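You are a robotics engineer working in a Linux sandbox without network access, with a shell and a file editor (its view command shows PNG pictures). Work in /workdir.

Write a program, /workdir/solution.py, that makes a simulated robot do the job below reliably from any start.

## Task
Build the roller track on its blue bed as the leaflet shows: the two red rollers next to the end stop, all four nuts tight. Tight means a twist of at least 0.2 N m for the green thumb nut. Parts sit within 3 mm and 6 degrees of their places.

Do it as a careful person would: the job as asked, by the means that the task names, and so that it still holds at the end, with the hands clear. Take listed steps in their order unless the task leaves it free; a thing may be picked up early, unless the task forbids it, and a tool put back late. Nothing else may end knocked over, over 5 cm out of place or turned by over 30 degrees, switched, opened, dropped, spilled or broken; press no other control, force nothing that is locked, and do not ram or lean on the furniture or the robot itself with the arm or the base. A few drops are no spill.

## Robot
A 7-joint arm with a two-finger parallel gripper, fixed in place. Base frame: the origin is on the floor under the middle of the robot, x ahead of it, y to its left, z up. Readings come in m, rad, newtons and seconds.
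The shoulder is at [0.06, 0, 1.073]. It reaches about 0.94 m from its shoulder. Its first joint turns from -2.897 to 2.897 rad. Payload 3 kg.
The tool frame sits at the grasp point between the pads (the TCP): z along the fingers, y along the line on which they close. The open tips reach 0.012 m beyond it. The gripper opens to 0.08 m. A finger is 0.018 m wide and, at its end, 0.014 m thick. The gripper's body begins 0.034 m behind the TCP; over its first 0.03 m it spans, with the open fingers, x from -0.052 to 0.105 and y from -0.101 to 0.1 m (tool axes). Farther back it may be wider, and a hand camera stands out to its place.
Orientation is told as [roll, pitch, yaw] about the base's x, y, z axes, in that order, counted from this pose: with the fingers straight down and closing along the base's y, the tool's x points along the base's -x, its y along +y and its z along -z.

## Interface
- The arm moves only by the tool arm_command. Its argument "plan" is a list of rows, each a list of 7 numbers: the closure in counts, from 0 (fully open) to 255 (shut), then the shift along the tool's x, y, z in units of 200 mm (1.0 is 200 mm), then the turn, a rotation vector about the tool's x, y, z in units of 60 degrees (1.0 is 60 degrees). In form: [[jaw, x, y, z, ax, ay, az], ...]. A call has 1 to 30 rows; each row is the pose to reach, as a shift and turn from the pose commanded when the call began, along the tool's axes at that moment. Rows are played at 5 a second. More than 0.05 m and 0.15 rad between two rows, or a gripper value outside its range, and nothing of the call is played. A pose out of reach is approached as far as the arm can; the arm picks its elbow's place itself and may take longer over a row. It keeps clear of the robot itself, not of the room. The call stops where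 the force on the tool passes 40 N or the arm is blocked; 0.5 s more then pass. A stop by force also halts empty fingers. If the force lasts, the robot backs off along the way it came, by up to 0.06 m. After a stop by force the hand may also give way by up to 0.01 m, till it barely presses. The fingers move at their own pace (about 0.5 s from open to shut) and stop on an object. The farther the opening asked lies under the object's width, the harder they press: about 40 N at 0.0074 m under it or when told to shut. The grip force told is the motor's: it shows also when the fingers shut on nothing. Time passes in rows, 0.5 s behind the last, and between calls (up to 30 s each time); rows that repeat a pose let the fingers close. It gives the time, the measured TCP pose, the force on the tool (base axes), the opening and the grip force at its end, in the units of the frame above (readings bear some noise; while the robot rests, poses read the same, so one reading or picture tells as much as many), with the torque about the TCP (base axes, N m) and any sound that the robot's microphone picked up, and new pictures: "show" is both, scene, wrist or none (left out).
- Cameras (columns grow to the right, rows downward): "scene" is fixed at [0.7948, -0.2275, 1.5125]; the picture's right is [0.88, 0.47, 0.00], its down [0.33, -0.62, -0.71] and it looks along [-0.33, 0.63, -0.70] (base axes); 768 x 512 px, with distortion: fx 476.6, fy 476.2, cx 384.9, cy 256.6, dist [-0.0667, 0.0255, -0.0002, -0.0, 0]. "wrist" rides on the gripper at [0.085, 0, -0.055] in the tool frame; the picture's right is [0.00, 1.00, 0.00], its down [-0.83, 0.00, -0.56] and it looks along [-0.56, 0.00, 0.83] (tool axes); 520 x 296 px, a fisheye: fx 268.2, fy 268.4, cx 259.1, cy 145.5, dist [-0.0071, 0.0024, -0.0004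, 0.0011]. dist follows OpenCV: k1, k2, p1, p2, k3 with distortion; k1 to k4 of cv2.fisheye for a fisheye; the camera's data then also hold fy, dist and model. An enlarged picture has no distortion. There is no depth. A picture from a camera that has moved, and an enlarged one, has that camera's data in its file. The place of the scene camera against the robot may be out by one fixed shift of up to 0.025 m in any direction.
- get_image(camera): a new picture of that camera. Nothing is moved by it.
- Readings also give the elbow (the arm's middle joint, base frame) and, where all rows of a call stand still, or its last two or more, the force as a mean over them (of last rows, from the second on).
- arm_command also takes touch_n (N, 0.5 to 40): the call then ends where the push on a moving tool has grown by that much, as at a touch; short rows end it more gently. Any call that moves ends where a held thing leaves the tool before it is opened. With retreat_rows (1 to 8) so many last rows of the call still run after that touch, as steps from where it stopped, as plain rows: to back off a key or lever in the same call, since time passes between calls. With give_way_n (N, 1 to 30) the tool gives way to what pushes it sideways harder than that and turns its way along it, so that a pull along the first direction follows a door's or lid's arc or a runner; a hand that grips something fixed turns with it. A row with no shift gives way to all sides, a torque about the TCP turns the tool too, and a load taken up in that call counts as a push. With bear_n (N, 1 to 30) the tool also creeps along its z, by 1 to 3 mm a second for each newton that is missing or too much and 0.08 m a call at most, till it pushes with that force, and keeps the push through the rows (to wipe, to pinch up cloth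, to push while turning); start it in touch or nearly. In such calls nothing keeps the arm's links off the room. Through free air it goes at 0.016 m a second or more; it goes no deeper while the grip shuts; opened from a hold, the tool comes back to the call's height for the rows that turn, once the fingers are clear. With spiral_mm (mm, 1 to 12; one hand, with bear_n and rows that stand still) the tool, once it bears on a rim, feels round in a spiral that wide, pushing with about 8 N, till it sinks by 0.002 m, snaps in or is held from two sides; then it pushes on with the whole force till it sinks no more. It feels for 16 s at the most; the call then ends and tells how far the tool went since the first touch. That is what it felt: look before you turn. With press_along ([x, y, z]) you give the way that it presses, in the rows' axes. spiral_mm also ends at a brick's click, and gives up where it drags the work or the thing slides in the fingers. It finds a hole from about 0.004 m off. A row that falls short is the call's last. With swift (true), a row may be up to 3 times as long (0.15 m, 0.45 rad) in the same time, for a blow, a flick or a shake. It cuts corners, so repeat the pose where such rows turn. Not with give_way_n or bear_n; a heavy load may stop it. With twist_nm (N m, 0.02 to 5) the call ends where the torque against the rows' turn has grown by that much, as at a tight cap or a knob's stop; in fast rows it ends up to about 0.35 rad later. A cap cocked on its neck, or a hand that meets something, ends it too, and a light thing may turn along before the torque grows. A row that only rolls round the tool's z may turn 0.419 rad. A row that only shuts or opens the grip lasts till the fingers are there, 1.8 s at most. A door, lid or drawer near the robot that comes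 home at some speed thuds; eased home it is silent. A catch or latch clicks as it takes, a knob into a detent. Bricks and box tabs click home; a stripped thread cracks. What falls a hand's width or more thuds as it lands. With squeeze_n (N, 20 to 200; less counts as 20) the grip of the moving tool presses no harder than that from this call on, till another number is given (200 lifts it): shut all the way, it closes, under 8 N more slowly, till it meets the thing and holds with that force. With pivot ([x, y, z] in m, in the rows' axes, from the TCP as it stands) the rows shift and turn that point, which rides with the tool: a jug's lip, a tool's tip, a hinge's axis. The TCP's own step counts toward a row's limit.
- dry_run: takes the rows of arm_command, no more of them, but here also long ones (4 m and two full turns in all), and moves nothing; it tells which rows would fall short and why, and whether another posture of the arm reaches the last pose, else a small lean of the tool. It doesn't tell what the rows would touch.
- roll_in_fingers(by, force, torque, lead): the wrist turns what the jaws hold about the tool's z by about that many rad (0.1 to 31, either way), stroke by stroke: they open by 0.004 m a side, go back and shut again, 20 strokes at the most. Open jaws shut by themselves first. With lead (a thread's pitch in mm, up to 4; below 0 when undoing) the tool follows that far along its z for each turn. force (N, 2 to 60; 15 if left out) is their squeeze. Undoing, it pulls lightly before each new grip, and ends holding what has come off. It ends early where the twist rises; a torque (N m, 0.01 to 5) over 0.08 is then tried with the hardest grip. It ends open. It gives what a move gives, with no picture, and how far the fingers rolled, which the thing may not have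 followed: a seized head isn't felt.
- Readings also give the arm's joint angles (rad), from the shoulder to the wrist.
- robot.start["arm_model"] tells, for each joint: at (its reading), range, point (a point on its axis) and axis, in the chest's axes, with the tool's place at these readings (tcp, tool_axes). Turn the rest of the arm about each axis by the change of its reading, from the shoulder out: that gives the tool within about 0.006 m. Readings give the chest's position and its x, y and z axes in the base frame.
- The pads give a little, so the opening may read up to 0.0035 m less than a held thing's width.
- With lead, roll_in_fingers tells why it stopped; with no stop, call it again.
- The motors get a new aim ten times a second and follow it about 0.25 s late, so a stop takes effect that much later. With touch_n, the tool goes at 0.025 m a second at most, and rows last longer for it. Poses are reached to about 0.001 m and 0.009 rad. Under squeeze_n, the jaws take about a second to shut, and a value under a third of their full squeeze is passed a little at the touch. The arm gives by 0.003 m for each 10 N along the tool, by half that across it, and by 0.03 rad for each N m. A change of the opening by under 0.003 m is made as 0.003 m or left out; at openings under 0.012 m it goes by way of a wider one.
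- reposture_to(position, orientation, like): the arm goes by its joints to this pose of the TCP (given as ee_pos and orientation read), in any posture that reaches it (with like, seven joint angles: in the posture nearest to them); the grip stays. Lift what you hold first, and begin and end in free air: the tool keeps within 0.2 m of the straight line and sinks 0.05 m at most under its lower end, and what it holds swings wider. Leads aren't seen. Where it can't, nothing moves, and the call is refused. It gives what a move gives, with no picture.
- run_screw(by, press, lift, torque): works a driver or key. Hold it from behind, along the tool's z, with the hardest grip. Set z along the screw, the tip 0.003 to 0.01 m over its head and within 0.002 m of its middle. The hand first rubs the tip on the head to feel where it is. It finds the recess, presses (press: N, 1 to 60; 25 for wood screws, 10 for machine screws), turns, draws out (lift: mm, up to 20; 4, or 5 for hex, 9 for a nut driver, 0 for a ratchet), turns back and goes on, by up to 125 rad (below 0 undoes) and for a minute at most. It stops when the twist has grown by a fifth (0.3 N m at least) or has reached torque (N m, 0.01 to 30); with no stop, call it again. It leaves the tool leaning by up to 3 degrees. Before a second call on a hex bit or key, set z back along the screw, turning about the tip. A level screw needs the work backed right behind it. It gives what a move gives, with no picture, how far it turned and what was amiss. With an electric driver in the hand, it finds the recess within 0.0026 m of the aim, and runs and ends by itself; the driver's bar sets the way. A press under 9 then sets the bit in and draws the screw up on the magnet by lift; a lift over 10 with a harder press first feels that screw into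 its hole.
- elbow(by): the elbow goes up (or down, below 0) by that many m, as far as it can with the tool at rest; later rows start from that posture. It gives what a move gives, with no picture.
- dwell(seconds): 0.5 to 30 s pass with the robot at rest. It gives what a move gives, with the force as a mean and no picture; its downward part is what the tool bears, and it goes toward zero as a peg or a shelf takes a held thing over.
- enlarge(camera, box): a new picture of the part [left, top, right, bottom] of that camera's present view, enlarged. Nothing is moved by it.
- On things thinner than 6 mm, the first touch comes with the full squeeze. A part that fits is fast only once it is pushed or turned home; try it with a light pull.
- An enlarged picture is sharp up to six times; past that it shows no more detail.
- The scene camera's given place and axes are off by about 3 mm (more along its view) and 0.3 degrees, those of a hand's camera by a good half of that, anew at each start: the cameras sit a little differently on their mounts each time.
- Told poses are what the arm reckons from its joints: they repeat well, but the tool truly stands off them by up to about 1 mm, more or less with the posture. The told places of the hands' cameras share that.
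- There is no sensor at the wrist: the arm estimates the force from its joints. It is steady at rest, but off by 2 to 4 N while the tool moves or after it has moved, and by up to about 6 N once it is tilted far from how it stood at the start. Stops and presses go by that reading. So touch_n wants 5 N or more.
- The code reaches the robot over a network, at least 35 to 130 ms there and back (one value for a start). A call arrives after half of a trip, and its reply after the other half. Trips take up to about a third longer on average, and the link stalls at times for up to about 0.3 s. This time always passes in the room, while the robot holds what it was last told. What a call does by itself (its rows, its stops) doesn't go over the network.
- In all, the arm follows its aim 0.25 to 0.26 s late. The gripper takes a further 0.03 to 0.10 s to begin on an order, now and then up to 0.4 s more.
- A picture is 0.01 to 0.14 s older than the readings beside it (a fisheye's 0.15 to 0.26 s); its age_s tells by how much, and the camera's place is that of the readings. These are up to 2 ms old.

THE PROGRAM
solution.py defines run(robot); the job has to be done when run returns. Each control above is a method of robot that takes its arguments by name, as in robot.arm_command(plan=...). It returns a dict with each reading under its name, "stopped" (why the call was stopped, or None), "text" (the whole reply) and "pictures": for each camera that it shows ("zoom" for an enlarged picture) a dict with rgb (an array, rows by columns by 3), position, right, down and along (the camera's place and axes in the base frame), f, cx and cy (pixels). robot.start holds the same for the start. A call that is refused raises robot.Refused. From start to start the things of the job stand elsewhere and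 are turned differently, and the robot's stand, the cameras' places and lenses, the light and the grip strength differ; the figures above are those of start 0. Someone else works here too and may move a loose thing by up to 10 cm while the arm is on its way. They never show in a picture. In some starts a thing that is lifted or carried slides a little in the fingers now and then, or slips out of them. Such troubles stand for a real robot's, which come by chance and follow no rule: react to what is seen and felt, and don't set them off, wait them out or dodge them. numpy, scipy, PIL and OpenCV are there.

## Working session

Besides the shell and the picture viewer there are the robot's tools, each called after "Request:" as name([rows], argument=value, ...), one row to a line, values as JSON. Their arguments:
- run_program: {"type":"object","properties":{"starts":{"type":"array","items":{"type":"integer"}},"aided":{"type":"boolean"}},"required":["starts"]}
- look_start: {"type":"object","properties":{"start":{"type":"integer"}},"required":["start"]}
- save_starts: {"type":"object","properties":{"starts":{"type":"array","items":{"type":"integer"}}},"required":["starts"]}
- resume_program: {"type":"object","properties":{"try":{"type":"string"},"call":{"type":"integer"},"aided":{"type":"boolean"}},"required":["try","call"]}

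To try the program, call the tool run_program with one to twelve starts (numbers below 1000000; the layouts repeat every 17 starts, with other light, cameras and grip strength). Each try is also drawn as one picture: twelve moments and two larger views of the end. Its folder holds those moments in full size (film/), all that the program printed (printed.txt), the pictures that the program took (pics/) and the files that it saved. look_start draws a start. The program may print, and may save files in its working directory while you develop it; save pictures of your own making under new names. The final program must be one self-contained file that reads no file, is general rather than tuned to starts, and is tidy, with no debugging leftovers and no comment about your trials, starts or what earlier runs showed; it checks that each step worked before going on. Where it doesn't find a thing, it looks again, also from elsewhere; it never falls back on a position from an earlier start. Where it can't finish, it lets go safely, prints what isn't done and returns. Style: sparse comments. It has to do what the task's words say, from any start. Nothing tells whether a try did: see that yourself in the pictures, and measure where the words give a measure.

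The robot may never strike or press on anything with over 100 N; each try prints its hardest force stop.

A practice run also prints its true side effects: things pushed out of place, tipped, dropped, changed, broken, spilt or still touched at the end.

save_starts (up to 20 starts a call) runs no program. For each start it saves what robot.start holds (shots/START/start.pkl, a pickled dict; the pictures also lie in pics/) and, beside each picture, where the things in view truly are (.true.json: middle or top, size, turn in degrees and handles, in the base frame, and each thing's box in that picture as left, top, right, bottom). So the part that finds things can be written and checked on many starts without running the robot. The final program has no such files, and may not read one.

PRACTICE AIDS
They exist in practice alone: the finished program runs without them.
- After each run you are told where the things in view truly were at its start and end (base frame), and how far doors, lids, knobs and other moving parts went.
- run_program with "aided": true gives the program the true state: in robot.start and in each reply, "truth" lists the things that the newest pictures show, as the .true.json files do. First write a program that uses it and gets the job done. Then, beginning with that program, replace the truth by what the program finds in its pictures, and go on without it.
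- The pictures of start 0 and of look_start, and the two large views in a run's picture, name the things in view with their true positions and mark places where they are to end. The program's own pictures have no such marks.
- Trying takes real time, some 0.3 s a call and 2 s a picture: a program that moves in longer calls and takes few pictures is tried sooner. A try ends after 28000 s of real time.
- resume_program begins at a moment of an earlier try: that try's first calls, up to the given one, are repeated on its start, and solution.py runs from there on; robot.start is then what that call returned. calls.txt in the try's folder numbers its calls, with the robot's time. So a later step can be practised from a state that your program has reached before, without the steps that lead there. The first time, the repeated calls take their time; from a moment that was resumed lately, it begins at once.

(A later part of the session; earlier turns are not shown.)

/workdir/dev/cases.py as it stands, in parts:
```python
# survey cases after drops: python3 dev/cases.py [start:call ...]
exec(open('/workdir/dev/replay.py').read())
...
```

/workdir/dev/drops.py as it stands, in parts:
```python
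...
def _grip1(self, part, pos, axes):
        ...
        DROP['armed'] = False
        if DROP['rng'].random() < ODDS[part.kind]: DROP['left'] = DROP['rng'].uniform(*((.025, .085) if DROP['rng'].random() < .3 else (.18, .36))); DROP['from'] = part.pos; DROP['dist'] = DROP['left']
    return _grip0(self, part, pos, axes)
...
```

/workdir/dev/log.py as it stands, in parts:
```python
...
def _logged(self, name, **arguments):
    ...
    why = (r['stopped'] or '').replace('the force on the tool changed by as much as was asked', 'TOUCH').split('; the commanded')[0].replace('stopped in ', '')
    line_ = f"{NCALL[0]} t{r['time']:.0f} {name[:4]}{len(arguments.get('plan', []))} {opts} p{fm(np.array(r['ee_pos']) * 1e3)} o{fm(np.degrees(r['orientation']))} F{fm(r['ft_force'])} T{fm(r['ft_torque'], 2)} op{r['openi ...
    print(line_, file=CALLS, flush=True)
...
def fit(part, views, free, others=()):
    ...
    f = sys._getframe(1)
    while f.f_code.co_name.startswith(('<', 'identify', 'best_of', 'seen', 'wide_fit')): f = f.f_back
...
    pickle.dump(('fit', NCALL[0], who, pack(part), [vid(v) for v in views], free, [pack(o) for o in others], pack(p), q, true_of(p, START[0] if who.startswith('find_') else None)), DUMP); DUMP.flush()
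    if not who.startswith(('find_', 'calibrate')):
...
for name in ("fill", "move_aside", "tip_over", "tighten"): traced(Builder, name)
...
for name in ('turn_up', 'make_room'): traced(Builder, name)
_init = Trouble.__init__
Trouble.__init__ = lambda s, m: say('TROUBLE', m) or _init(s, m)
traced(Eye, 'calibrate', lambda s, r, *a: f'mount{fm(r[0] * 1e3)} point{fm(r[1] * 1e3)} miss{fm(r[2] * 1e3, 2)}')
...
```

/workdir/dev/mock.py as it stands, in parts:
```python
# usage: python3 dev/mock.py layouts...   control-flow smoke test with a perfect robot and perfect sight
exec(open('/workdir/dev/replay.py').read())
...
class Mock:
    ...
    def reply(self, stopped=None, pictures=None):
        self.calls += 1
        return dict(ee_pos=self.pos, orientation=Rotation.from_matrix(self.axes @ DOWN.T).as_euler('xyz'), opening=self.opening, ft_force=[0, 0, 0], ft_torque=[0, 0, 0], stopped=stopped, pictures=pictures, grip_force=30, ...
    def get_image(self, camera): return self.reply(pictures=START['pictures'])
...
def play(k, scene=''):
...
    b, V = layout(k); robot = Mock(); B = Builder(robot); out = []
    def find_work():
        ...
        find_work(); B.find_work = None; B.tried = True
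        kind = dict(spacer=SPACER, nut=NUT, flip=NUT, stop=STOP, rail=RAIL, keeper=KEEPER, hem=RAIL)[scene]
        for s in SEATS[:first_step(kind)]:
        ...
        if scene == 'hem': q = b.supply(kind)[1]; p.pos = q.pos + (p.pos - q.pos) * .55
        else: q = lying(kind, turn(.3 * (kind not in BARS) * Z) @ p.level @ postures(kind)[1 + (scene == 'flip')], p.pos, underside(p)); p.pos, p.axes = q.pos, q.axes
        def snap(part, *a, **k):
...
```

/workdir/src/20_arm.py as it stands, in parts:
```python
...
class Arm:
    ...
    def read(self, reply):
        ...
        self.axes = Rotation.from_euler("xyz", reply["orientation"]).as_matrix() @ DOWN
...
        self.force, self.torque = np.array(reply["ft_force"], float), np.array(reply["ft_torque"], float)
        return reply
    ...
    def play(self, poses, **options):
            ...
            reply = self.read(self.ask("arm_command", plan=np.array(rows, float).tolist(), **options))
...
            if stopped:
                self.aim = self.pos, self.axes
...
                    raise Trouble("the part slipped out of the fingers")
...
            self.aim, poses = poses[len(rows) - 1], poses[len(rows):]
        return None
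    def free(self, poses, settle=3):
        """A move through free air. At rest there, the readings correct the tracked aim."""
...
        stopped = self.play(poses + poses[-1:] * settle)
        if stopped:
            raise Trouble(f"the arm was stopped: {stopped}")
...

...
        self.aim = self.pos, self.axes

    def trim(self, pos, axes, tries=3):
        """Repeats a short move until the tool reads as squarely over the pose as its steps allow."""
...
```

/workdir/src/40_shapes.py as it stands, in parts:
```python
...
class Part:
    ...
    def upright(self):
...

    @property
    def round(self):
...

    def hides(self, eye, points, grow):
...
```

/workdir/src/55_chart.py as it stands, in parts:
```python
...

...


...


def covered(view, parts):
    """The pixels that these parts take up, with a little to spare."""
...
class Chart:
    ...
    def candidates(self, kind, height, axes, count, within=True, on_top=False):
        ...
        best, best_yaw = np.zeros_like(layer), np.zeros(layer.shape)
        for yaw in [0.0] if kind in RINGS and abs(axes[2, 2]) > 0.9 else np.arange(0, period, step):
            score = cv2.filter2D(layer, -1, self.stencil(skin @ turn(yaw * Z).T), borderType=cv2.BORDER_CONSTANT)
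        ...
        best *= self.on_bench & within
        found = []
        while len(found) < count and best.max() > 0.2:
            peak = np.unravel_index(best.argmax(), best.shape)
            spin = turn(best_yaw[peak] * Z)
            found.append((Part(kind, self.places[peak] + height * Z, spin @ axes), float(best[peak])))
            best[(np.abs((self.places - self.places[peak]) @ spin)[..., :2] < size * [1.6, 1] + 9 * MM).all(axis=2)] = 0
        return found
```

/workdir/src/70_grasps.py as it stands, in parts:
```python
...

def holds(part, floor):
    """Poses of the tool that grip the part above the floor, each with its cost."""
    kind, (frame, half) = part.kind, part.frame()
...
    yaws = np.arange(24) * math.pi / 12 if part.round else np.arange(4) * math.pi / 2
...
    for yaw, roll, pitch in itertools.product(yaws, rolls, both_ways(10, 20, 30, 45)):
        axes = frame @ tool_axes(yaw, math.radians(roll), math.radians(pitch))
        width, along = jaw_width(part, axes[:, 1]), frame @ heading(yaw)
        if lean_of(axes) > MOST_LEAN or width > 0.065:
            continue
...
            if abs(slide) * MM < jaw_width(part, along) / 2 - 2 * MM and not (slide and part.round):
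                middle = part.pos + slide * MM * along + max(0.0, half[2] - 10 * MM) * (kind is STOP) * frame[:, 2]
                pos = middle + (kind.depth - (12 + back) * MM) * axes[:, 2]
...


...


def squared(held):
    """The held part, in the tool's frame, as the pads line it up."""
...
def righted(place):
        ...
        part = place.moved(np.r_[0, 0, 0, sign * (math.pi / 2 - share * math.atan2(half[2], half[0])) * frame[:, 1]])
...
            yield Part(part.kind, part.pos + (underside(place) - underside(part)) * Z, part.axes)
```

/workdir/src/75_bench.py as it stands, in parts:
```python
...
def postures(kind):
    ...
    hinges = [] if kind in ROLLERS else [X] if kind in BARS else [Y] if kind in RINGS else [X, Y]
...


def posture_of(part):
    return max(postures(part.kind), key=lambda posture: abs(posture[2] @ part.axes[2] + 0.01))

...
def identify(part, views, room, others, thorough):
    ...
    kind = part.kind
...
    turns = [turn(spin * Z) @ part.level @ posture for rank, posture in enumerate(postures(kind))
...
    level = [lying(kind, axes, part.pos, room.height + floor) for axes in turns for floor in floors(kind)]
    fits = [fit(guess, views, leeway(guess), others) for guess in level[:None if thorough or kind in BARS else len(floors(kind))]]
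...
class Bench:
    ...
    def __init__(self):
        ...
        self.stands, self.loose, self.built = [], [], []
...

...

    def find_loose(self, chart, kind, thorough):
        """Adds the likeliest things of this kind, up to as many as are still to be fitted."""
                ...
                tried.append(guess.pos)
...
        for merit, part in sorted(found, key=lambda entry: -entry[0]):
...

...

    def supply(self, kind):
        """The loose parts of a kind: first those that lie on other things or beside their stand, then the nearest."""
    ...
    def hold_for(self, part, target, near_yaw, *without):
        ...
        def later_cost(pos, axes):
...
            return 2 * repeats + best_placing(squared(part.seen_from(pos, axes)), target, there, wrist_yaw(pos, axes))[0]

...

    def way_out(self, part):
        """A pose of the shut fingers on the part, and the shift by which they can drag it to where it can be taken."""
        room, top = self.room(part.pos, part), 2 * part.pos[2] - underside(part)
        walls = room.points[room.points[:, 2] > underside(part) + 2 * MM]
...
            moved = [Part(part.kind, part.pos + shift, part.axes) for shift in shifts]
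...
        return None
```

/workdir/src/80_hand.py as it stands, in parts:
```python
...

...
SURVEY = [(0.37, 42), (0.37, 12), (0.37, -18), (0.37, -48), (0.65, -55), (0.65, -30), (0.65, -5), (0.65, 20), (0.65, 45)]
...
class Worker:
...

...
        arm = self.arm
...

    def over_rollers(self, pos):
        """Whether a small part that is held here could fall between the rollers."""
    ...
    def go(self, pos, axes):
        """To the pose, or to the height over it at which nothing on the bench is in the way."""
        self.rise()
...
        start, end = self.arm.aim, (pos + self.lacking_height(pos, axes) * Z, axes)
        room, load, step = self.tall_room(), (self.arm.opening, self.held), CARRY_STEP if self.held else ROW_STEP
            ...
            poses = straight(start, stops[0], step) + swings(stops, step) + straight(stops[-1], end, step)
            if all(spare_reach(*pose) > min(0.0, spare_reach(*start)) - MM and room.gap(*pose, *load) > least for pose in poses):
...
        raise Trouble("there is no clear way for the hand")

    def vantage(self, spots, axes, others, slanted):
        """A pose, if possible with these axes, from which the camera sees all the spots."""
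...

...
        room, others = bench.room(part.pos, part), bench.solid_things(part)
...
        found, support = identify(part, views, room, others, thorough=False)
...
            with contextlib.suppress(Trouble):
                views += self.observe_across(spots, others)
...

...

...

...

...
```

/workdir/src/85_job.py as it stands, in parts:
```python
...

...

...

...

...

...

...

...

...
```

```bash
cd /workdir && cat > tmp/e1.py <<'E'
exec(open('dev/ed.py').read())
A = 'src/20_arm.py'
sub(A, '''        self.opening = float(reply["opening"])
''', '''        self.opening, self.joints = float(reply["opening"]), list(reply["joint angles"])
''')
sub(A, '''            if reply["stopped"]:
                self.aim = self.pos, self.axes
                if "left the tool" in reply["stopped"]:
                    raise Trouble("the part slipped out of the fingers")
                return reply["stopped"]
''', '''            stopped = reply["stopped"] or ("out of reach" if "out of reach" in reply["text"] else None)
            if stopped:
                self.aim = self.pos, self.axes
                if "left the tool" in stopped:
                    raise Trouble("the part slipped out of the fingers")
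                return stopped
''')
sub(A, '''        stopped = self.play(poses + poses[-1:] * settle)
''', '''        poses = [pose for start, end in zip([self.aim, *poses], poses) for pose in straight(start, end, 0.049, 0.148)]
        stopped = self.play(poses + poses[-1:] * settle)
''')
sub(A, '''    def trim(self''', '''    def centre_elbow(self):
        """Turns the upper arm back into the upright plane through the tool, which stays where it is."""
        like = [azimuth(self.pos), 0.0, 0.0, 2.1, 0.0, 1.05, self.joints[6]]
        self.read(self.ask("reposture_to", position=self.reply["ee_pos"], orientation=self.reply["orientation"], like=like))
        self.aim = self.pos, self.axes

    def trim(self''')

S = 'src/40_shapes.py'
sub(S, '''        return np.abs(self.axes[2]).argmax() == 2

    @property
    def round(self):
        return self.kind in RINGS and self.upright
''', '''        """A nut takes the thread only with its boss down; other parts are alike either way up."""
        return np.abs(self.axes[2]).argmax() == 2 and (self.kind is not NUT or self.axes[2, 2] > 0)

    @property
    def round(self):
        return self.kind in RINGS and np.abs(self.axes[2]).argmax() == 2
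''')

C = 'src/55_chart.py'
sub(C, 'if kind in RINGS and axes[2, 2] > 0.9 else', 'if kind in RINGS and abs(axes[2, 2]) > 0.9 else')
sub(C, '''def covered(view, parts):''', '''def colour_share(view, wood, colour, points):
    return sample(np.float32(colour_masks(view, wood)[colour]), view.project(points)).mean()


def boss_is_up(nut, view, wood):
    """Seen aslant, a nut's raised boss hides most of the green rim beyond it."""
    top = nut.pos + NUT.half[2] * Z
    away = top - view.eye
    spokes = np.array([heading(angle_of(away) + spread) for spread in np.linspace(-0.4, 0.4, 9)])
    rim = 15 * colour_share(view, wood, NUT.colour, top + spokes[:, None] * np.linspace(3, 18, 100)[:, None] * MM)
    return rim < 4.7 - 2 * flat(away) / abs(away[2])


def covered(view, parts):''')

G = 'src/70_grasps.py'
cut(G, 'def holds(part, floor):', 'def squared', '''def holds(part, floor):
    """Poses of the tool that grip the part above the floor, each with its cost."""
    kind, (frame, half) = part.kind, part.frame()
    rolls = both_ways(8, 15, 20, 24, 27, 30, 38, 45) if kind in ROLLERS else [0.0]
    slides = both_ways(*{STEEL: (10, 20, 35), RED: (10, 20, 35), RAIL: (25, 50), KEEPER: (23, 46), STOP: (20, 40)}.get(kind, (4,)))
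    yaws = np.arange(24) * math.pi / 12 if part.round else np.arange(4) * math.pi / 2
    curved = kind in ROLLERS or (kind in RINGS and not part.round)
    most_back = kind.depth + (1 * MM if curved else min(half[2], 10 * MM) - 2.5 * MM)
    for yaw, roll, pitch in itertools.product(yaws, rolls, both_ways(10, 20, 30, 45)):
        axes = frame @ tool_axes(yaw, math.radians(roll), math.radians(pitch))
        width, along = jaw_width(part, axes[:, 1]), frame @ heading(yaw)
        if lean_of(axes) > MOST_LEAN or width > 0.065:
            continue
        for slide, back in itertools.product(slides, (0, 3, 6, 9)):
            if abs(slide) * MM < jaw_width(part, along) / 2 - 2 * MM and not (slide and part.round):
                middle = part.pos + slide * MM * along + max(0.0, half[2] - 10 * MM) * (kind is STOP) * frame[:, 2]
                pos = middle + (kind.depth - (12 + back) * MM) * axes[:, 2]
                sunk = max(0.0, floor + 1.5 * MM - lowest_tip(pos, axes, width + kind.slack)) / -axes[2, 2]
                cost = (roll / 25) ** 2 + (pitch / 18) ** 2 + abs(pitch) / 10 * (kind in BARS) + sunk / (10 * MM)
                cost += abs(slide) / (8 if kind is KEEPER else 20) + back / (2 if kind is KEEPER else 0.75)
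                if back * MM + sunk <= most_back + 9 * MM * abs(math.sin(math.radians(pitch))) * (not curved):
                    yield cost, pos - sunk * axes[:, 2], axes


def finger_tips(pos, axes, opening):
    return pos + np.array([(0, side * (opening / 2 + 7 * MM), 12 * MM) for side in (-1, 1)]) @ axes.T


''')
sub(G, '''        yield Part(part.kind, part.pos + (underside(place) - underside(part)) * Z, part.axes)
''', '''        if part.kind is not NUT or part.axes[2, 2] > place.axes[2, 2]:
            yield Part(part.kind, part.pos + (underside(place) - underside(part)) * Z, part.axes)
''')

B = 'src/75_bench.py'
sub(B, '''    return [np.eye(3), *(turn(math.pi / 2 * hinge) for hinge in hinges)]
''', '''    return [np.eye(3), *(turn(math.pi / 2 * hinge) for hinge in hinges + [2 * X] * (kind is NUT))]
''')
sub(B, 'key=lambda posture: abs(posture[2] @ part.axes[2]))', 'key=lambda posture: abs(posture[2] @ part.axes[2] + 0.01))')
sub(B, '''    turns = [turn(spin * Z) @ part.level @ posture for rank, posture in enumerate(postures(kind))
             for spin in (np.arange(4) * math.pi / 4 if rank and kind in RINGS else [0.0])]
''', '''    spins = np.arange({SPACER: 4, NUT: 8}.get(kind, 1)) * math.pi / 4
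    turns = [turn(spin * Z) @ part.level @ posture for rank, posture in enumerate(postures(kind))
             for spin in (spins if rank == 1 else [0.0])]
''')
sub(B, 'self.doubts, self.failed_holds, self.dropped_at = [], [], None', 'self.doubts, self.failed_tips, self.dropped = [], [], None')
cut(B, '        found = []\n        for posture, floor in ways:', '    def find_loose', '''        found = []
        if self.dropped and self.dropped.kind is kind:
            fallen = lying(kind, self.dropped.level, self.dropped.pos, self.height)
            found.append((self.room(fallen.pos).rested(fallen), 0.45))
        for posture, floor in ways:
            level = floor + np.abs(posture[2]) @ kind.half
            found += chart.candidates(kind, level, posture, self.lacking(kind) + 5, self.in_sight(chart.places), thorough)
        return sorted(((guess, score - self.unlikeliness(guess)) for guess, score in found), key=lambda entry: -entry[1])

    def unlikeliness(self, guess):
        doubts = sum(other.kind is guess.kind and flat(other.pos - guess.pos) < 0.015 for other in self.doubts)
        return 0.2 * doubts + (min(flat(guess.pos - self.dropped.pos), 0.3) if self.dropped else 0.0)

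''')
sub(B, 'found.append((score + support, part))', 'found.append((score + self.unlikeliness(guess) - self.unlikeliness(part) + support, part))')
sub(B, '''            failures = sum(np.linalg.norm(pos - other) < 8 * MM and abs(axes[:, 1] @ turned[:, 1]) > 0.9
                           and axes[:, 2] @ turned[:, 2] > 0.99 for other, turned in self.failed_holds)
            return failures + best''', '''            tips = finger_tips(pos, axes, jaw_width(part, axes[:, 1]) + part.kind.slack)
            repeats = sum(flat(tip - failed) < 12 * MM and tip[2] < failed[2] + 2.5 * MM
                          for tip in tips for failed in self.failed_tips)
            return 2 * repeats + best''')
sub(B, '''    def supply(self, kind):''', '''    def note_built(self, seat):
        [part] = self.on_bed([seat])
        self.loose = [other for other in self.loose if other.kind is not part.kind or flat(other.pos - part.pos) > 0.012]
        self.built.append(seat)
        self.failed_tips, self.dropped = [], None

    def supply(self, kind):''')
cut(B, '    def way_out(self', None, '''    def way_out(self, part):
        """A pose of the shut fingers on the part, and the shift by which they can drag it to where it can be taken."""
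        room, top = self.room(part.pos, part), 2 * part.pos[2] - underside(part)
        walls = room.points[room.points[:, 2] > underside(part) + 2 * MM]
        least = min(0.0, part_gap(walls, part)) - 0.5 * MM
        for distance, spin in itertools.product((0.02, 0.045), (2, 6) if part.kind in ROLLERS else (2, 6, 0, 4, 1, 3, 5, 7)):
            way = heading(part.yaw + spin * math.pi / 4)
            pos = np.array([*part.pos[:2], top + 12 * MM]) - 5 * MM * way * (part.kind in ROLLERS)
            shifts = np.linspace(0, 1, 5)[:, None] * distance * way
            moved = [Part(part.kind, part.pos + shift, part.axes) for shift in shifts]
            turns = [axes for axes in (tool_axes(angle_of(way) + quarter * math.pi / 2) for quarter in (0, 2, 1, 3))
                     if all(reachable(pos + shift, axes) and room.gap(pos + shift, axes, 0.0) > 0 for shift in shifts)]
            if turns and all(part_gap(walls, step) > least for step in moved) and best_hold(moved[-1], room, 1.0):
                return pos, turns[0], min(distance, 0.025) * way
        return None
''')

H = 'src/80_hand.py'
sub(H, 'CARRY_HEIGHT, CARRY_STEP = 0.1, 0.025', 'CARRY_HEIGHT, CARRY_STEP = 0.1, 0.01')
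sub(H, '''    def over_rollers(self''', '''    def untwist(self):
        """The elbow creeps round as the arm works; it is brought back before the shoulder reaches its end."""
        arm = self.arm
        if abs(arm.joints[0]) > 2.75 or (abs(arm.joints[2]) > 1.4 and not self.held):
            clear = SHOULDER * [1, 1, 0] + 0.53 * heading(azimuth(arm.pos)) + (self.bench.height + 0.3) * Z
            arm.play(straight(arm.aim, (clear, arm.aim[1])) + [(clear, arm.aim[1])] * 3)
            if arm.pos[2] > self.bench.height + 0.2:
                arm.centre_elbow()

    def over_rollers(self''')
sub(H, '''        self.rise()
        start, end = self.arm.aim''', '''        self.rise()
        self.untwist()
        start, end = self.arm.aim''')
sub(H, '''                self.arm.free(poses)
                return self.check_grip()
''', '''                return self.arm.free(poses)
''')
sub(H, 'if all(spare_reach(*pose) > 0 and', 'if all(spare_reach(*pose) > min(0.0, spare_reach(*start)) - MM and')
cut(H, '    def check_grip(self):', '    def vantage', '')
cut(H, '    def examine(self', '    def drag(self', '''    def closer_look(self, part, axes):
        """The part as close pictures show it, from two sides if it lies oddly, or None if it is not there."""
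        bench, kind, spots = self.bench, part.kind, spots_on(part)
        room, others = bench.room(part.pos, part), bench.solid_things(part)
        views = self.observe(spots, axes, others, wide=kind in BARS, slanted=kind is NUT)
        found, support = identify(part, views, room, others, thorough=False)
        if support < kind.sure - 0.05 or not (bench.lies_plainly(part) and bench.lies_plainly(found)):
            with contextlib.suppress(Trouble):
                views += self.observe_across(spots, others)
            found, support = identify(part, views, room, others, thorough=True)
        if kind is NUT and found.round and boss_is_up(found, views[0], bench.chart.wood) == found.upright:
            found, _ = fit(found.moved(np.r_[0, 0, 0, math.pi * found.axes[:, 0]]), views, leeway(found), others)
        return found if support >= 0.5 and self.has_its_colour(found, views) else None

    def has_its_colour(self, part, views):
        """Bare metal mirrors its surroundings, so it always passes."""
        points, colour = part.world(part.kind.cloud), part.kind.colour
        return colour == "grey" or any(colour_share(view, self.bench.chart.wood, colour, points[framed]) > 0.3
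                                       for view in views if (framed := view.frames(points)).sum() > 20)

    def examine(self, part, axes):
        """Corrects what is known of a loose part."""
        bench, found = self.bench, None
        try:
            found = self.closer_look(part, axes)
        finally:
            if not found:
                bench.loose.remove(part)
                bench.doubts.append(part)
        if not found:
            raise Trouble(f"the {part.kind.name} is not where it was seen")
        part.pos, part.axes = found.pos, found.axes
        bench.note_stand(part)

    def grip(self, part, pos, axes):
        """Takes the part with the tool at this pose and lifts it."""
        arm, kind, width = self.arm, part.kind, jaw_width(part, axes[:, 1])
        arm.set_opening(width + kind.slack)
        self.go(pos + self.lacking_height(pos, axes) / axes[2, 2] * axes[:, 2], axes)
        above = pos - (kind.depth + min(part.frame()[1][2], 14 * MM) + 6 * MM) * axes[:, 2]
        if not arm.feel(above):
            arm.trim(above, axes)
            arm.feel(pos)
        if (np.linalg.norm(arm.pos - pos) > 2.5 * MM or np.linalg.norm(rotvec(axes @ arm.axes.T)) > 0.05
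                or not fits_jaws(width, arm.set_opening(0.0, squeeze_n=200.0))):
            self.bench.failed_tips += list(finger_tips(pos, axes, width + kind.slack))
            arm.set_opening(width + kind.slack)
            raise Trouble(f"the fingers could not take the {kind.name}")
        self.held, self.source = squared(part.seen_from(arm.pos, arm.axes)), part
        self.bench.loose.remove(part)
        self.rise()

''')
sub(H, '''            arm.aim, part.pos = (arm.pos, arm.axes), part.pos + shift
''', '''            arm.aim, part.pos = (arm.pos, arm.axes), part.pos + shift * (0.5 if part.kind in ROLLERS else 1)
''')
sub(H, '''        self.check_grip()
        arm, kind = self.arm, self.held.kind
''', '''        arm, kind = self.arm, self.held.kind
        if not fits_jaws(jaw_width(self.held), arm.opening):
            raise Trouble(f"the {kind.name} is not held squarely")
''')

J = 'src/85_job.py'
sub(J, 'MOST_SETBACKS, MOST_SHUFFLES = 15, 8', 'MOST_SETBACKS, MOST_SHUFFLES = 25, 8')
sub(J, 'self.calibrated, self.tried = False, None', 'self.calibrated, self.sighted, self.tried = False, False, None')
sub(J, '''        self.bench.take_stock(chart)
''', '''        self.sighted = False
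        self.bench.take_stock(chart)
''')
sub(J, '''        bench.bed = bed

''', '''        bench.bed, self.sighted = bed, True

''')
sub(J, '''        self.grip(part, *hold)
        if not (pose := tipping''', '''        self.grip(part, *hold)
        self.inspect_grip()
        if not (pose := tipping''')
sub(J, '''        for _ in range(3):
            [target] = bench.on_bed([seat])
            _, spin''', '''        for retry in range(3):
            [target] = bench.on_bed([seat])
            _, spin''')
sub(J, '''            spots = [(bench.bed.at(*place), 0.026) for place in places]
            views = self.observe(spots, tool_pose(self.held, target, spin)[1], wide=True)
            self.locate_bed(views, self.held.placed(arm.pos, arm.axes))
''', '''            if retry:
                spots = [(bench.bed.at(*place), 0.026) for place in places]
                views = self.observe(spots, tool_pose(self.held, target, spin)[1], wide=True)
                self.locate_bed(views, self.held.placed(arm.pos, arm.axes))
''')
cut(J, '    def is_filled(self', '        def seen(', '''    def sight(self, seat):
        """Looks at the seat from two sides, which also fixes the bed's place."""
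        [target] = self.bench.on_bed([seat])
        views = self.observe(spots_on(target), tool_axes(split_axes(self.arm.axes)[1]), wide=True)
        views += self.observe_across(spots_on(target))
        self.locate_bed(views, target)
        return views

    def is_filled(self, seat, above=2.5 * MM):
        """A part that is there but not in place is noted as loose."""
        bench, kind, views = self.bench, seat.kind, self.sight(seat)
        [target], lengthy = bench.on_bed([seat]), kind not in RINGS

''')
sub(J, '''        if support >= 0.6 and sits_at(part, target, above):
            return True
        if support >= 0.6 and part.pos[2] > target.pos[2]:
            bench.note_astray(part)
        return False
''', '''        if support < 0.6 or not self.has_its_colour(part, views):
            return False
        if part.pos[2] > target.pos[2] and not sits_at(part, target, above):
            bench.note_astray(part)
        return sits_at(part, target, above)
''')
sub(J, '''            self.fetch(seat)
            self.insert(seat)
''', '''            if not self.sighted:
                self.sight(seat)
            self.fetch(seat)
            self.insert(seat)
''')
sub(J, '        self.bench.built.append(seat)\n', '        self.bench.note_built(seat)\n')
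cut(J, '    def unload(self):', '    def build(self):', '''    def unload(self):
        """Sets down what is still in the hand, if possible where it was kept."""
        arm, bench = self.arm, self.bench
        if self.held and arm.opening < 2 * MM:
            bench.dropped, self.held = self.held.placed(arm.pos, arm.axes), None
        if not self.held:
            return
        home = [self.source] if bench.lies_plainly(self.source) else []
        for place in itertools.chain(home, bench.places_aside(self.source), [self.source]):
            try:
                if self.put_at(place):
                    return
            except Trouble:
                if not self.held or arm.opening < 2 * MM:
                    raise
        raise Trouble(f"the {self.held.kind.name} cannot be set down")

''')
sub('dev/cases.py', "b.dropped_at = b.bed.at(*map(float, re.search(r' at\\((.*?)\\)', l).group(1).split()))", "b.dropped = Part(kind, b.bed.at(*map(float, re.search(r' at\\((.*?)\\)', l).group(1).split())), b.bed.axes @ turn(math.pi / 2 * (kind in ROLLERS + (STOP,)) * Z))")
sub('dev/mock.py', "text='', time=0)", "text='', time=0, **{'joint angles': [0.0] * 7})")
sub('dev/mock.py', "    global fit, identify\n", "    global fit, identify, boss_is_up\n    boss_is_up = lambda nut, *a: not nut.upright; Worker.has_its_colour = lambda *a: True\n")
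sub('dev/mock.py', "nut=NUT,", "nut=NUT, flip=NUT,")
sub('dev/mock.py', "postures(kind)[1], p.pos", "postures(kind)[1 + (scene == 'flip')], p.pos")
sub('dev/log.py', """ {why} " + ' '.join(extra)""", """ j{r['joint angles'][0]:.1f},{r['joint angles'][2]:.1f} {why} " + ' '.join(extra)""")
sub('dev/log.py', "('<', 'identify', 'best_of', 'seen')", "('<', 'identify', 'best_of', 'seen', 'wide_fit')")
sub('dev/log.py', "    who = f.f_code.co_name\n", "    who = {'closer_look': 'examine', 'still_there': 'find_still'}.get(f.f_code.co_name, f.f_code.co_name)\n")
sub('dev/log.py', "_init = Trouble", "traced(Arm, 'centre_elbow'); traced(Worker, 'drag')\nfor name in ('turn_up', 'make_room'): traced(Builder, name)\n_init = Trouble")
sub('dev/drops.py', "for name in ('turn_up', 'make_room'): traced(Builder, name)\ntraced(Worker, 'drag')\n", "")
sub('dev/drops.py', "uniform(.02, .6)", "uniform(*((.025, .085) if DROP['rng'].random() < .3 else (.18, .36)))")
E
python3 tmp/e1.py && ./build.sh && cat > tmp/n4.py <<'E'
exec(open('dev/replay.py').read())
for run in sys.argv[1:]:
    out = []; wood = wood_tone(next(records(run, ('find_bed',)))['views'])
    for r in records(run, ('is_filled',)):
        if r['part'].kind is NUT and r['q'] > .7:
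            p, v = r['res'], r['views'][2]
            top = p.pos + 7 * MM * Z; away = top - v.eye
            spokes = np.array([heading(angle_of(away) + spread) for spread in np.linspace(-0.4, 0.4, 9)])
            rim = 15 * colour_share(v, wood, 'green', top + spokes[:, None] * np.linspace(3, 18, 100)[:, None] * MM)
            out.append(f"{r['call']}: {rim:.1f}{'UP' if boss_is_up(p, v, wood) else ''} c{colour_share(v, wood, 'green', p.world(NUT.cloud)):.2f}")
        elif r['part'].kind.colour != 'grey' and r['q'] > .7:
            p = r['res']; P = p.world(p.kind.cloud)
            out.append(p.kind.name[:2] + f"{max(colour_share(v, wood, p.kind.colour, P[v.frames(P)]) for v in r['views'] if v.frames(P).sum() > 20):.2f}")
    print(run[-3:], *out[:11], flush=True)
E
export OMP_NUM_THREADS=1 OPENBLAS_NUM_THREADS=1; (python3 tmp/n4.py 024_start418 023_start391 023_start402 023_start404 023_start396 023_start399 023_start401 023_start394 023_start403 024_start413 > tmp/ca.txt 2>&1 & timeout 560 python3 dev/mock.py 7 7:flip 7:stop 7:spacer 4 > tmp/cb.txt 2>&1; wait); cat tmp/ca.txt tmp/cb.txt | cut -c1-260
```

```text
1905 solution.py
418 re0.92 re0.93 gu0.90 gu0.89 1007: 1.6UP c0.56 1037: 1.6UP c0.56 1134: 1.5UP c0.56 1362: 4.1 c0.64 1472: 4.1 c0.68 1594: 4.1 c0.70 en0.96
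391 re0.94 re0.93 gu0.87 gu0.92 604: 4.3 c0.65 880: 4.2 c0.69 976: 4.1 c0.65 1069: 4.2 c0.70 en0.96
402 re0.94 re0.94 gu0.88 gu0.91 629: 4.3 c0.68 730: 3.9 c0.68 831: 4.7 c0.68 882: 4.5 c0.70 960: 4.2 c0.68 en0.96
404 re0.94 re0.94 gu0.89 gu0.89 629: 4.1 c0.70 740: 4.4 c0.71 839: 4.0 c0.72 964: 4.1 c0.68 en0.96
396 re0.94 re0.94 gu0.90 gu0.90 578: 4.1 c0.67 670: 4.0 c0.71 773: 4.2 c0.70 876: 4.2 c0.71 en0.96
399 re0.96 re0.94 gu0.93 gu0.89 583: 4.3 c0.67 691: 3.9 c0.69 796: 4.7 c0.65 972: 4.2 c0.71 en0.96
401 re0.94 re0.94 gu0.89 gu0.91 588: 4.2 c0.62 684: 4.2 c0.69 774: 4.5 c0.66 882: 4.4 c0.75 en0.96
394 re0.95 re0.93 gu0.95
403 re0.94 re0.94 gu0.89 gu0.91 585: 4.2 c0.63 679: 4.3 c0.69 803: 4.3 c0.70 901: 4.2 c0.72 en0.97
413 re0.94 re0.94 gu0.88 gu0.90 1218: 4.3 c0.70
7  19 calls549 reach7 thu:L20g21.3 62s
7 flip 19 calls253 reach12 thu:L45g7.7 set_down=True/0s/L31 turn_up=True/22s thu:L45g7.7 set_down=True/0s/L30 turn_up=True/5s thu:L20g21.3 38s
7 stop 19 calls90 reach54 end:L45g7.7 set_down=True/0s/L45 turn_up=True/1s end:L45g42.3 set_down=True/0s/L45 turn_up=True/1s 2s
7 spacer 19 calls379 reach12 turn_up=False/30s turn_up=False/36s spa:L45g7.7 set_down=True/0s/L26 turn_up=True/16s thu:L20g21.3 128s
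4  19 calls584 reach6 ste:L18g1.1 spa:L20g21.3 ASIDE-end spa:L30g2.5 thu:L20g14.2 thu:L30g24.0 68s
```

```bash
cd /workdir && ls && wc -l src/* solution.py && cat build.sh
```

```text
__pycache__
build.sh
dev
pics
runs
shots
solution.py
src
start0
tmp
    66 src/10_head.py
   160 src/20_arm.py
    54 src/30_view.py
   250 src/40_shapes.py
   132 src/50_fit.py
   132 src/55_chart.py
    46 src/60_eye.py
    72 src/65_room.py
   137 src/70_grasps.py
   250 src/75_bench.py
   284 src/80_hand.py
   322 src/85_job.py
  1905 solution.py
  3810 total
#!/bin/bash
# usage: build.sh [dev tails...]
cd /workdir; cat src/*.py "$@" > solution.py; python3 -m py_compile solution.py && wc -l solution.py
```

```bash
cd /workdir && cat src/10_head.py src/20_arm.py src/30_view.py
```

```text
"""Builds the roller track: rollers, keeper bars, spacers, guide rails, nuts, end stop."""
import collections
import contextlib
import copy
import functools
import itertools
import math
from dataclasses import dataclass

import cv2
import numpy as np
from scipy.ndimage import gaussian_filter1d
from scipy.optimize import least_squares
from scipy.spatial import cKDTree
from scipy.spatial.transform import Rotation

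MM = 0.001
X, Y, Z = np.eye(3)
DOWN = np.diag([-1.0, 1.0, -1.0])
SHOULDER = np.array([0.06, 0.0, 1.073])
NOMINAL_BENCH = 0.74


def turn(vector):
    return Rotation.from_rotvec(vector).as_matrix()


def rotvec(matrix):
    return Rotation.from_matrix(matrix).as_rotvec()


def heading(angle):
    return np.array([math.cos(angle), math.sin(angle), 0.0])


def angle_of(vector):
    return math.atan2(vector[1], vector[0])


def azimuth(point):
    return angle_of(point - SHOULDER)


def wrap(angle, period=2 * math.pi):
    return (angle + period / 2) % period - period / 2


def flat(vector):
    return math.hypot(vector[0], vector[1])


def unit(vectors):
    return vectors / np.maximum(np.linalg.norm(vectors, axis=-1, keepdims=True), 1e-12)


def lean_of(axes):
    return math.acos(np.clip(-axes[2, 2], -1, 1))


def both_ways(*amounts):
    return [0.0, *(sign * amount for amount in amounts for sign in (1, -1))]


def tool_axes(yaw, roll=0.0, pitch=0.0):
    return turn(yaw * Z) @ DOWN @ turn(roll * X) @ turn(pitch * Y)


# ---------------------------------------------------------------- arm

class Trouble(Exception):
    """A step did not work out; the caller may look again and retry."""


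YAW_RANGE = (-1.85, 3.4)
ROW_STEP, ROW_TURN = 0.045, 0.14


def split_axes(axes):
    """The tool's lean from the vertical, as a rotation vector, and its yaw."""
    hinge = np.cross(-Z, axes[:, 2])
    lean = unit(hinge) * math.atan2(np.linalg.norm(hinge), -axes[2, 2])
    return lean, angle_of(-(turn(-lean) @ axes)[:, 0])


def wrist_yaw(pos, axes):
    middle = sum(YAW_RANGE) / 2
    return middle + wrap(split_axes(axes)[1] - azimuth(pos) - middle)


def spare_reach(pos, axes):
    """How much farther the wrist could stretch at this pose of the tool."""
    along = axes[:, 2]
    outward = heading(azimuth(pos - 0.207 * along))
    wrist = pos - 0.207 * along - 0.088 * unit(outward - (outward @ along) * along)
    return 0.719 - np.linalg.norm(wrist - SHOULDER)


def reachable(pos, axes, margin=0.008):
    return (spare_reach(pos, axes) >= margin and flat(pos - SHOULDER) > 0.3
            and YAW_RANGE[0] <= wrist_yaw(pos, axes) <= YAW_RANGE[1])


def straight(start, end, step=ROW_STEP, turn_step=ROW_TURN):
    shift, spin = end[0] - start[0], rotvec(start[1].T @ end[1])
    count = max(1, math.ceil(max(np.linalg.norm(shift) / step, np.linalg.norm(spin) / turn_step)))
    return [(start[0] + shift * k / count, start[1] @ turn(spin * k / count)) for k in range(1, count + 1)]


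def swing(start, end, step=ROW_STEP):
    """Poses along an arc round the shoulder, with the wrist turning inside its range."""
    def polar(pos, axes):
        lean = turn(-azimuth(pos) * Z) @ split_axes(axes)[0]
        return np.array([flat(pos - SHOULDER), azimuth(pos), pos[2], wrist_yaw(pos, axes), lean[0], lean[1]])

    def pose(radius, bearing, height, yaw, *lean):
        pos = SHOULDER * [1, 1, 0] + radius * heading(bearing) + height * Z
        return pos, turn(bearing * Z) @ turn([*lean, 0.0]) @ tool_axes(yaw)

    first, last = polar(*start), polar(*end)
    change = last - first
    length = math.hypot(change[0], change[1] * max(first[0], last[0]), change[2])
    spin = math.hypot(change[1] + change[3], flat(change[4:]) + abs(change[1]) * max(flat(first[4:]), flat(last[4:])))
    count = max(1, math.ceil(max(length / step, spin / ROW_TURN)))
    return [pose(*(first + change * k / count)) for k in range(1, count + 1)]


class Arm:
    """Moves in the base frame. Rows count from the commanded pose, so that is tracked."""

    def __init__(self, robot):
        self.robot = robot
        self.jaw = 0.0
        self.read(robot.start)
        self.aim = self.pos, self.axes

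    def read(self, reply):
        self.reply = reply
        self.pos = np.array(reply["ee_pos"], float)
        self.axes = Rotation.from_euler("xyz", reply["orientation"]).as_matrix() @ DOWN
        self.opening, self.joints = float(reply["opening"]), list(reply["joint angles"])
        self.force, self.torque = np.array(reply["ft_force"], float), np.array(reply["ft_torque"], float)
        return reply

    def ask(self, name, **arguments):
        try:
            return getattr(self.robot, name)(**arguments)
        except self.robot.Refused as refusal:
            raise Trouble(f"{name} was refused: {refusal}") from refusal

    def play(self, poses, **options):
        """Runs through the poses; returns why the arm stopped, or None."""
        while poses:
            origin, axes = self.aim
            rows = []
            for pos, target in poses[:30]:
                spin = rotvec(axes.T @ target)
                rows.append([self.jaw, *(axes.T @ (pos - origin) / 0.2), *(spin * 3 / math.pi)])
                if np.linalg.norm(spin) > 2.8:
                    break
            reply = self.read(self.ask("arm_command", plan=np.array(rows, float).tolist(), **options))
            stopped = reply["stopped"] or ("out of reach" if "out of reach" in reply["text"] else None)
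            if stopped:
                self.aim = self.pos, self.axes
                if "left the tool" in stopped:
                    raise Trouble("the part slipped out of the fingers")
                return stopped
            self.aim, poses = poses[len(rows) - 1], poses[len(rows):]
        return None

    def free(self, poses, settle=3):
        """A move through free air. At rest there, the readings correct the tracked aim."""
        poses = [pose for start, end in zip([self.aim, *poses], poses) for pose in straight(start, end, 0.049, 0.148)]
        stopped = self.play(poses + poses[-1:] * settle)
        if stopped:
            raise Trouble(f"the arm was stopped: {stopped}")
        if settle:
            shift, spin = self.pos - self.aim[0], rotvec(self.axes @ self.aim[1].T)
            if np.linalg.norm(shift) > 1.1 * MM or np.linalg.norm(spin) > 0.01:
                self.aim = self.pos, self.axes

    def move(self, pos, axes=None, settle=3, step=ROW_STEP, turn_step=ROW_TURN):
        end = np.asarray(pos, float), self.aim[1] if axes is None else axes
        self.free(straight(self.aim, end, step, turn_step), settle)

    def centre_elbow(self):
        """Turns the upper arm back into the upright plane through the tool, which stays where it is."""
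        like = [azimuth(self.pos), 0.0, 0.0, 2.1, 0.0, 1.05, self.joints[6]]
        self.read(self.ask("reposture_to", position=self.reply["ee_pos"], orientation=self.reply["orientation"], like=like))
        self.aim = self.pos, self.axes

    def trim(self, pos, axes, tries=3):
        """Repeats a short move until the tool reads as squarely over the pose as its steps allow."""
        for _ in range(tries):
            if flat(pos - self.pos) < 0.65 * MM and np.abs(rotvec(axes @ self.axes.T)).max() < 0.0055:
                return
            self.aim = self.pos, self.axes
            self.move(pos, axes)

    def feel(self, pos, axes=None, force=6.0):
        """Moves slowly to the pose unless something bars the way; returns whether it did.

        The force reading wavers, so the move is taken up again for as long as it makes headway.
        """
        end, left = (np.asarray(pos, float), self.aim[1] if axes is None else axes), math.inf
        while self.play(straight(self.aim, end, 0.005, 0.03) + [end] * 2, touch_n=force):
            before, left = left, np.linalg.norm(end[0] - self.pos)
            if left < 3 * MM or left > before - 2 * MM:
                return True
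        return False

    def screw(self, angle, step=0.4, feed=0.0, **options):
        """Turns clockwise round the upright, sinking by feed for each radian; returns whether it was stopped."""
        pos, axes = self.aim
        down, step = (axes[:, 2], step) if lean_of(axes) < 0.03 else (-Z, min(step, ROW_TURN))
        angles = np.linspace(0, angle, 1 + math.ceil(abs(angle) / step))[1:]
        return bool(self.play([(pos + feed * part * down, turn(part * down) @ axes) for part in angles], **options))

    def press_and_search(self):
        """Bears down gently and feels round for the way in."""
        self.play([self.aim] * 3, bear_n=8.0, spiral_mm=3.0, press_along=(-self.aim[1][2]).tolist())
        self.aim = self.pos, self.axes

    def set_opening(self, opening, **options):
        self.jaw = float(np.clip(255 * (1 - opening / 0.08), 0, 255))
        self.play([self.aim] * 3, **options)
        return self.opening

# ---------------------------------------------------------------- pictures

def sample(image, pixels):
    """Bilinear values of the image at pixel places of any shape."""
    places = pixels.reshape(-1, 2).astype(np.float32)
    count = len(places)
    places = np.pad(places, ((0, -count % 1024 if count else 1024), (0, 0))).reshape(-1, 1024, 2)
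    values = cv2.remap(image, places, None, cv2.INTER_LINEAR, borderMode=cv2.BORDER_REPLICATE)
    return values.reshape(-1, *image.shape[2:])[:count].reshape(pixels.shape[:-1] + image.shape[2:])


class View:
    """A picture with its camera. Mount corrects the camera's told pose; blinds block its sight."""

    def __init__(self, picture):
        self.rgb = picture["rgb"]
        self.size = np.array(self.rgb.shape[1::-1])
        self.focal = np.array([picture["f"], picture.get("fy", picture["f"])])
        self.centre = np.array([picture["cx"], picture["cy"]]) - 0.5
        self.model, self.dist = picture.get("model"), picture.get("dist")
        left, _, right = np.linalg.svd(np.c_[picture["right"], picture["down"], picture["along"]])
        self.told = np.array(picture["position"], float), left @ right
        self.blinds = []
        self.remount(np.zeros(6))

    def remount(self, mount):
        self.eye = self.told[0] + self.told[1] @ mount[:3]
        self.axes = self.told[1] @ turn(mount[3:])

    def project(self, points):
        local = (points - self.eye) @ self.axes
        across, depth = local[..., :2], local[..., 2:]
        radius = np.maximum(np.linalg.norm(across, axis=-1, keepdims=True), 1e-9)
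        if self.model == "fisheye":
            angle = np.arctan2(radius, depth)
            scale = angle * np.polyval([*self.dist[::-1], 1.0], angle ** 2) / radius
        else:
            scale = 1 / np.maximum(depth, 1e-6)
            if self.dist is not None:
                scale = scale * np.polyval([self.dist[1], self.dist[0], 1.0], np.minimum((radius * scale) ** 2, 2.0))
        return across * scale * self.focal + self.centre

    def frames(self, points, border=3):
        pixels = self.project(points)
        return ((pixels >= border) & (pixels <= self.size - 1 - border)).all(axis=-1)

    def pixel_size(self, points):
        return np.linalg.norm(points - self.eye, axis=-1) / self.focal[0]

    def tones(self, blur):
        """Log brightness, red against green and blue against green."""
        red, green, blue = np.moveaxis(np.log(cv2.GaussianBlur(self.rgb.astype(np.float32), (0, 0), blur) + 4), 2, 0)
        return np.dstack([(red + green + blue) / 3, red - green, blue - green])
```

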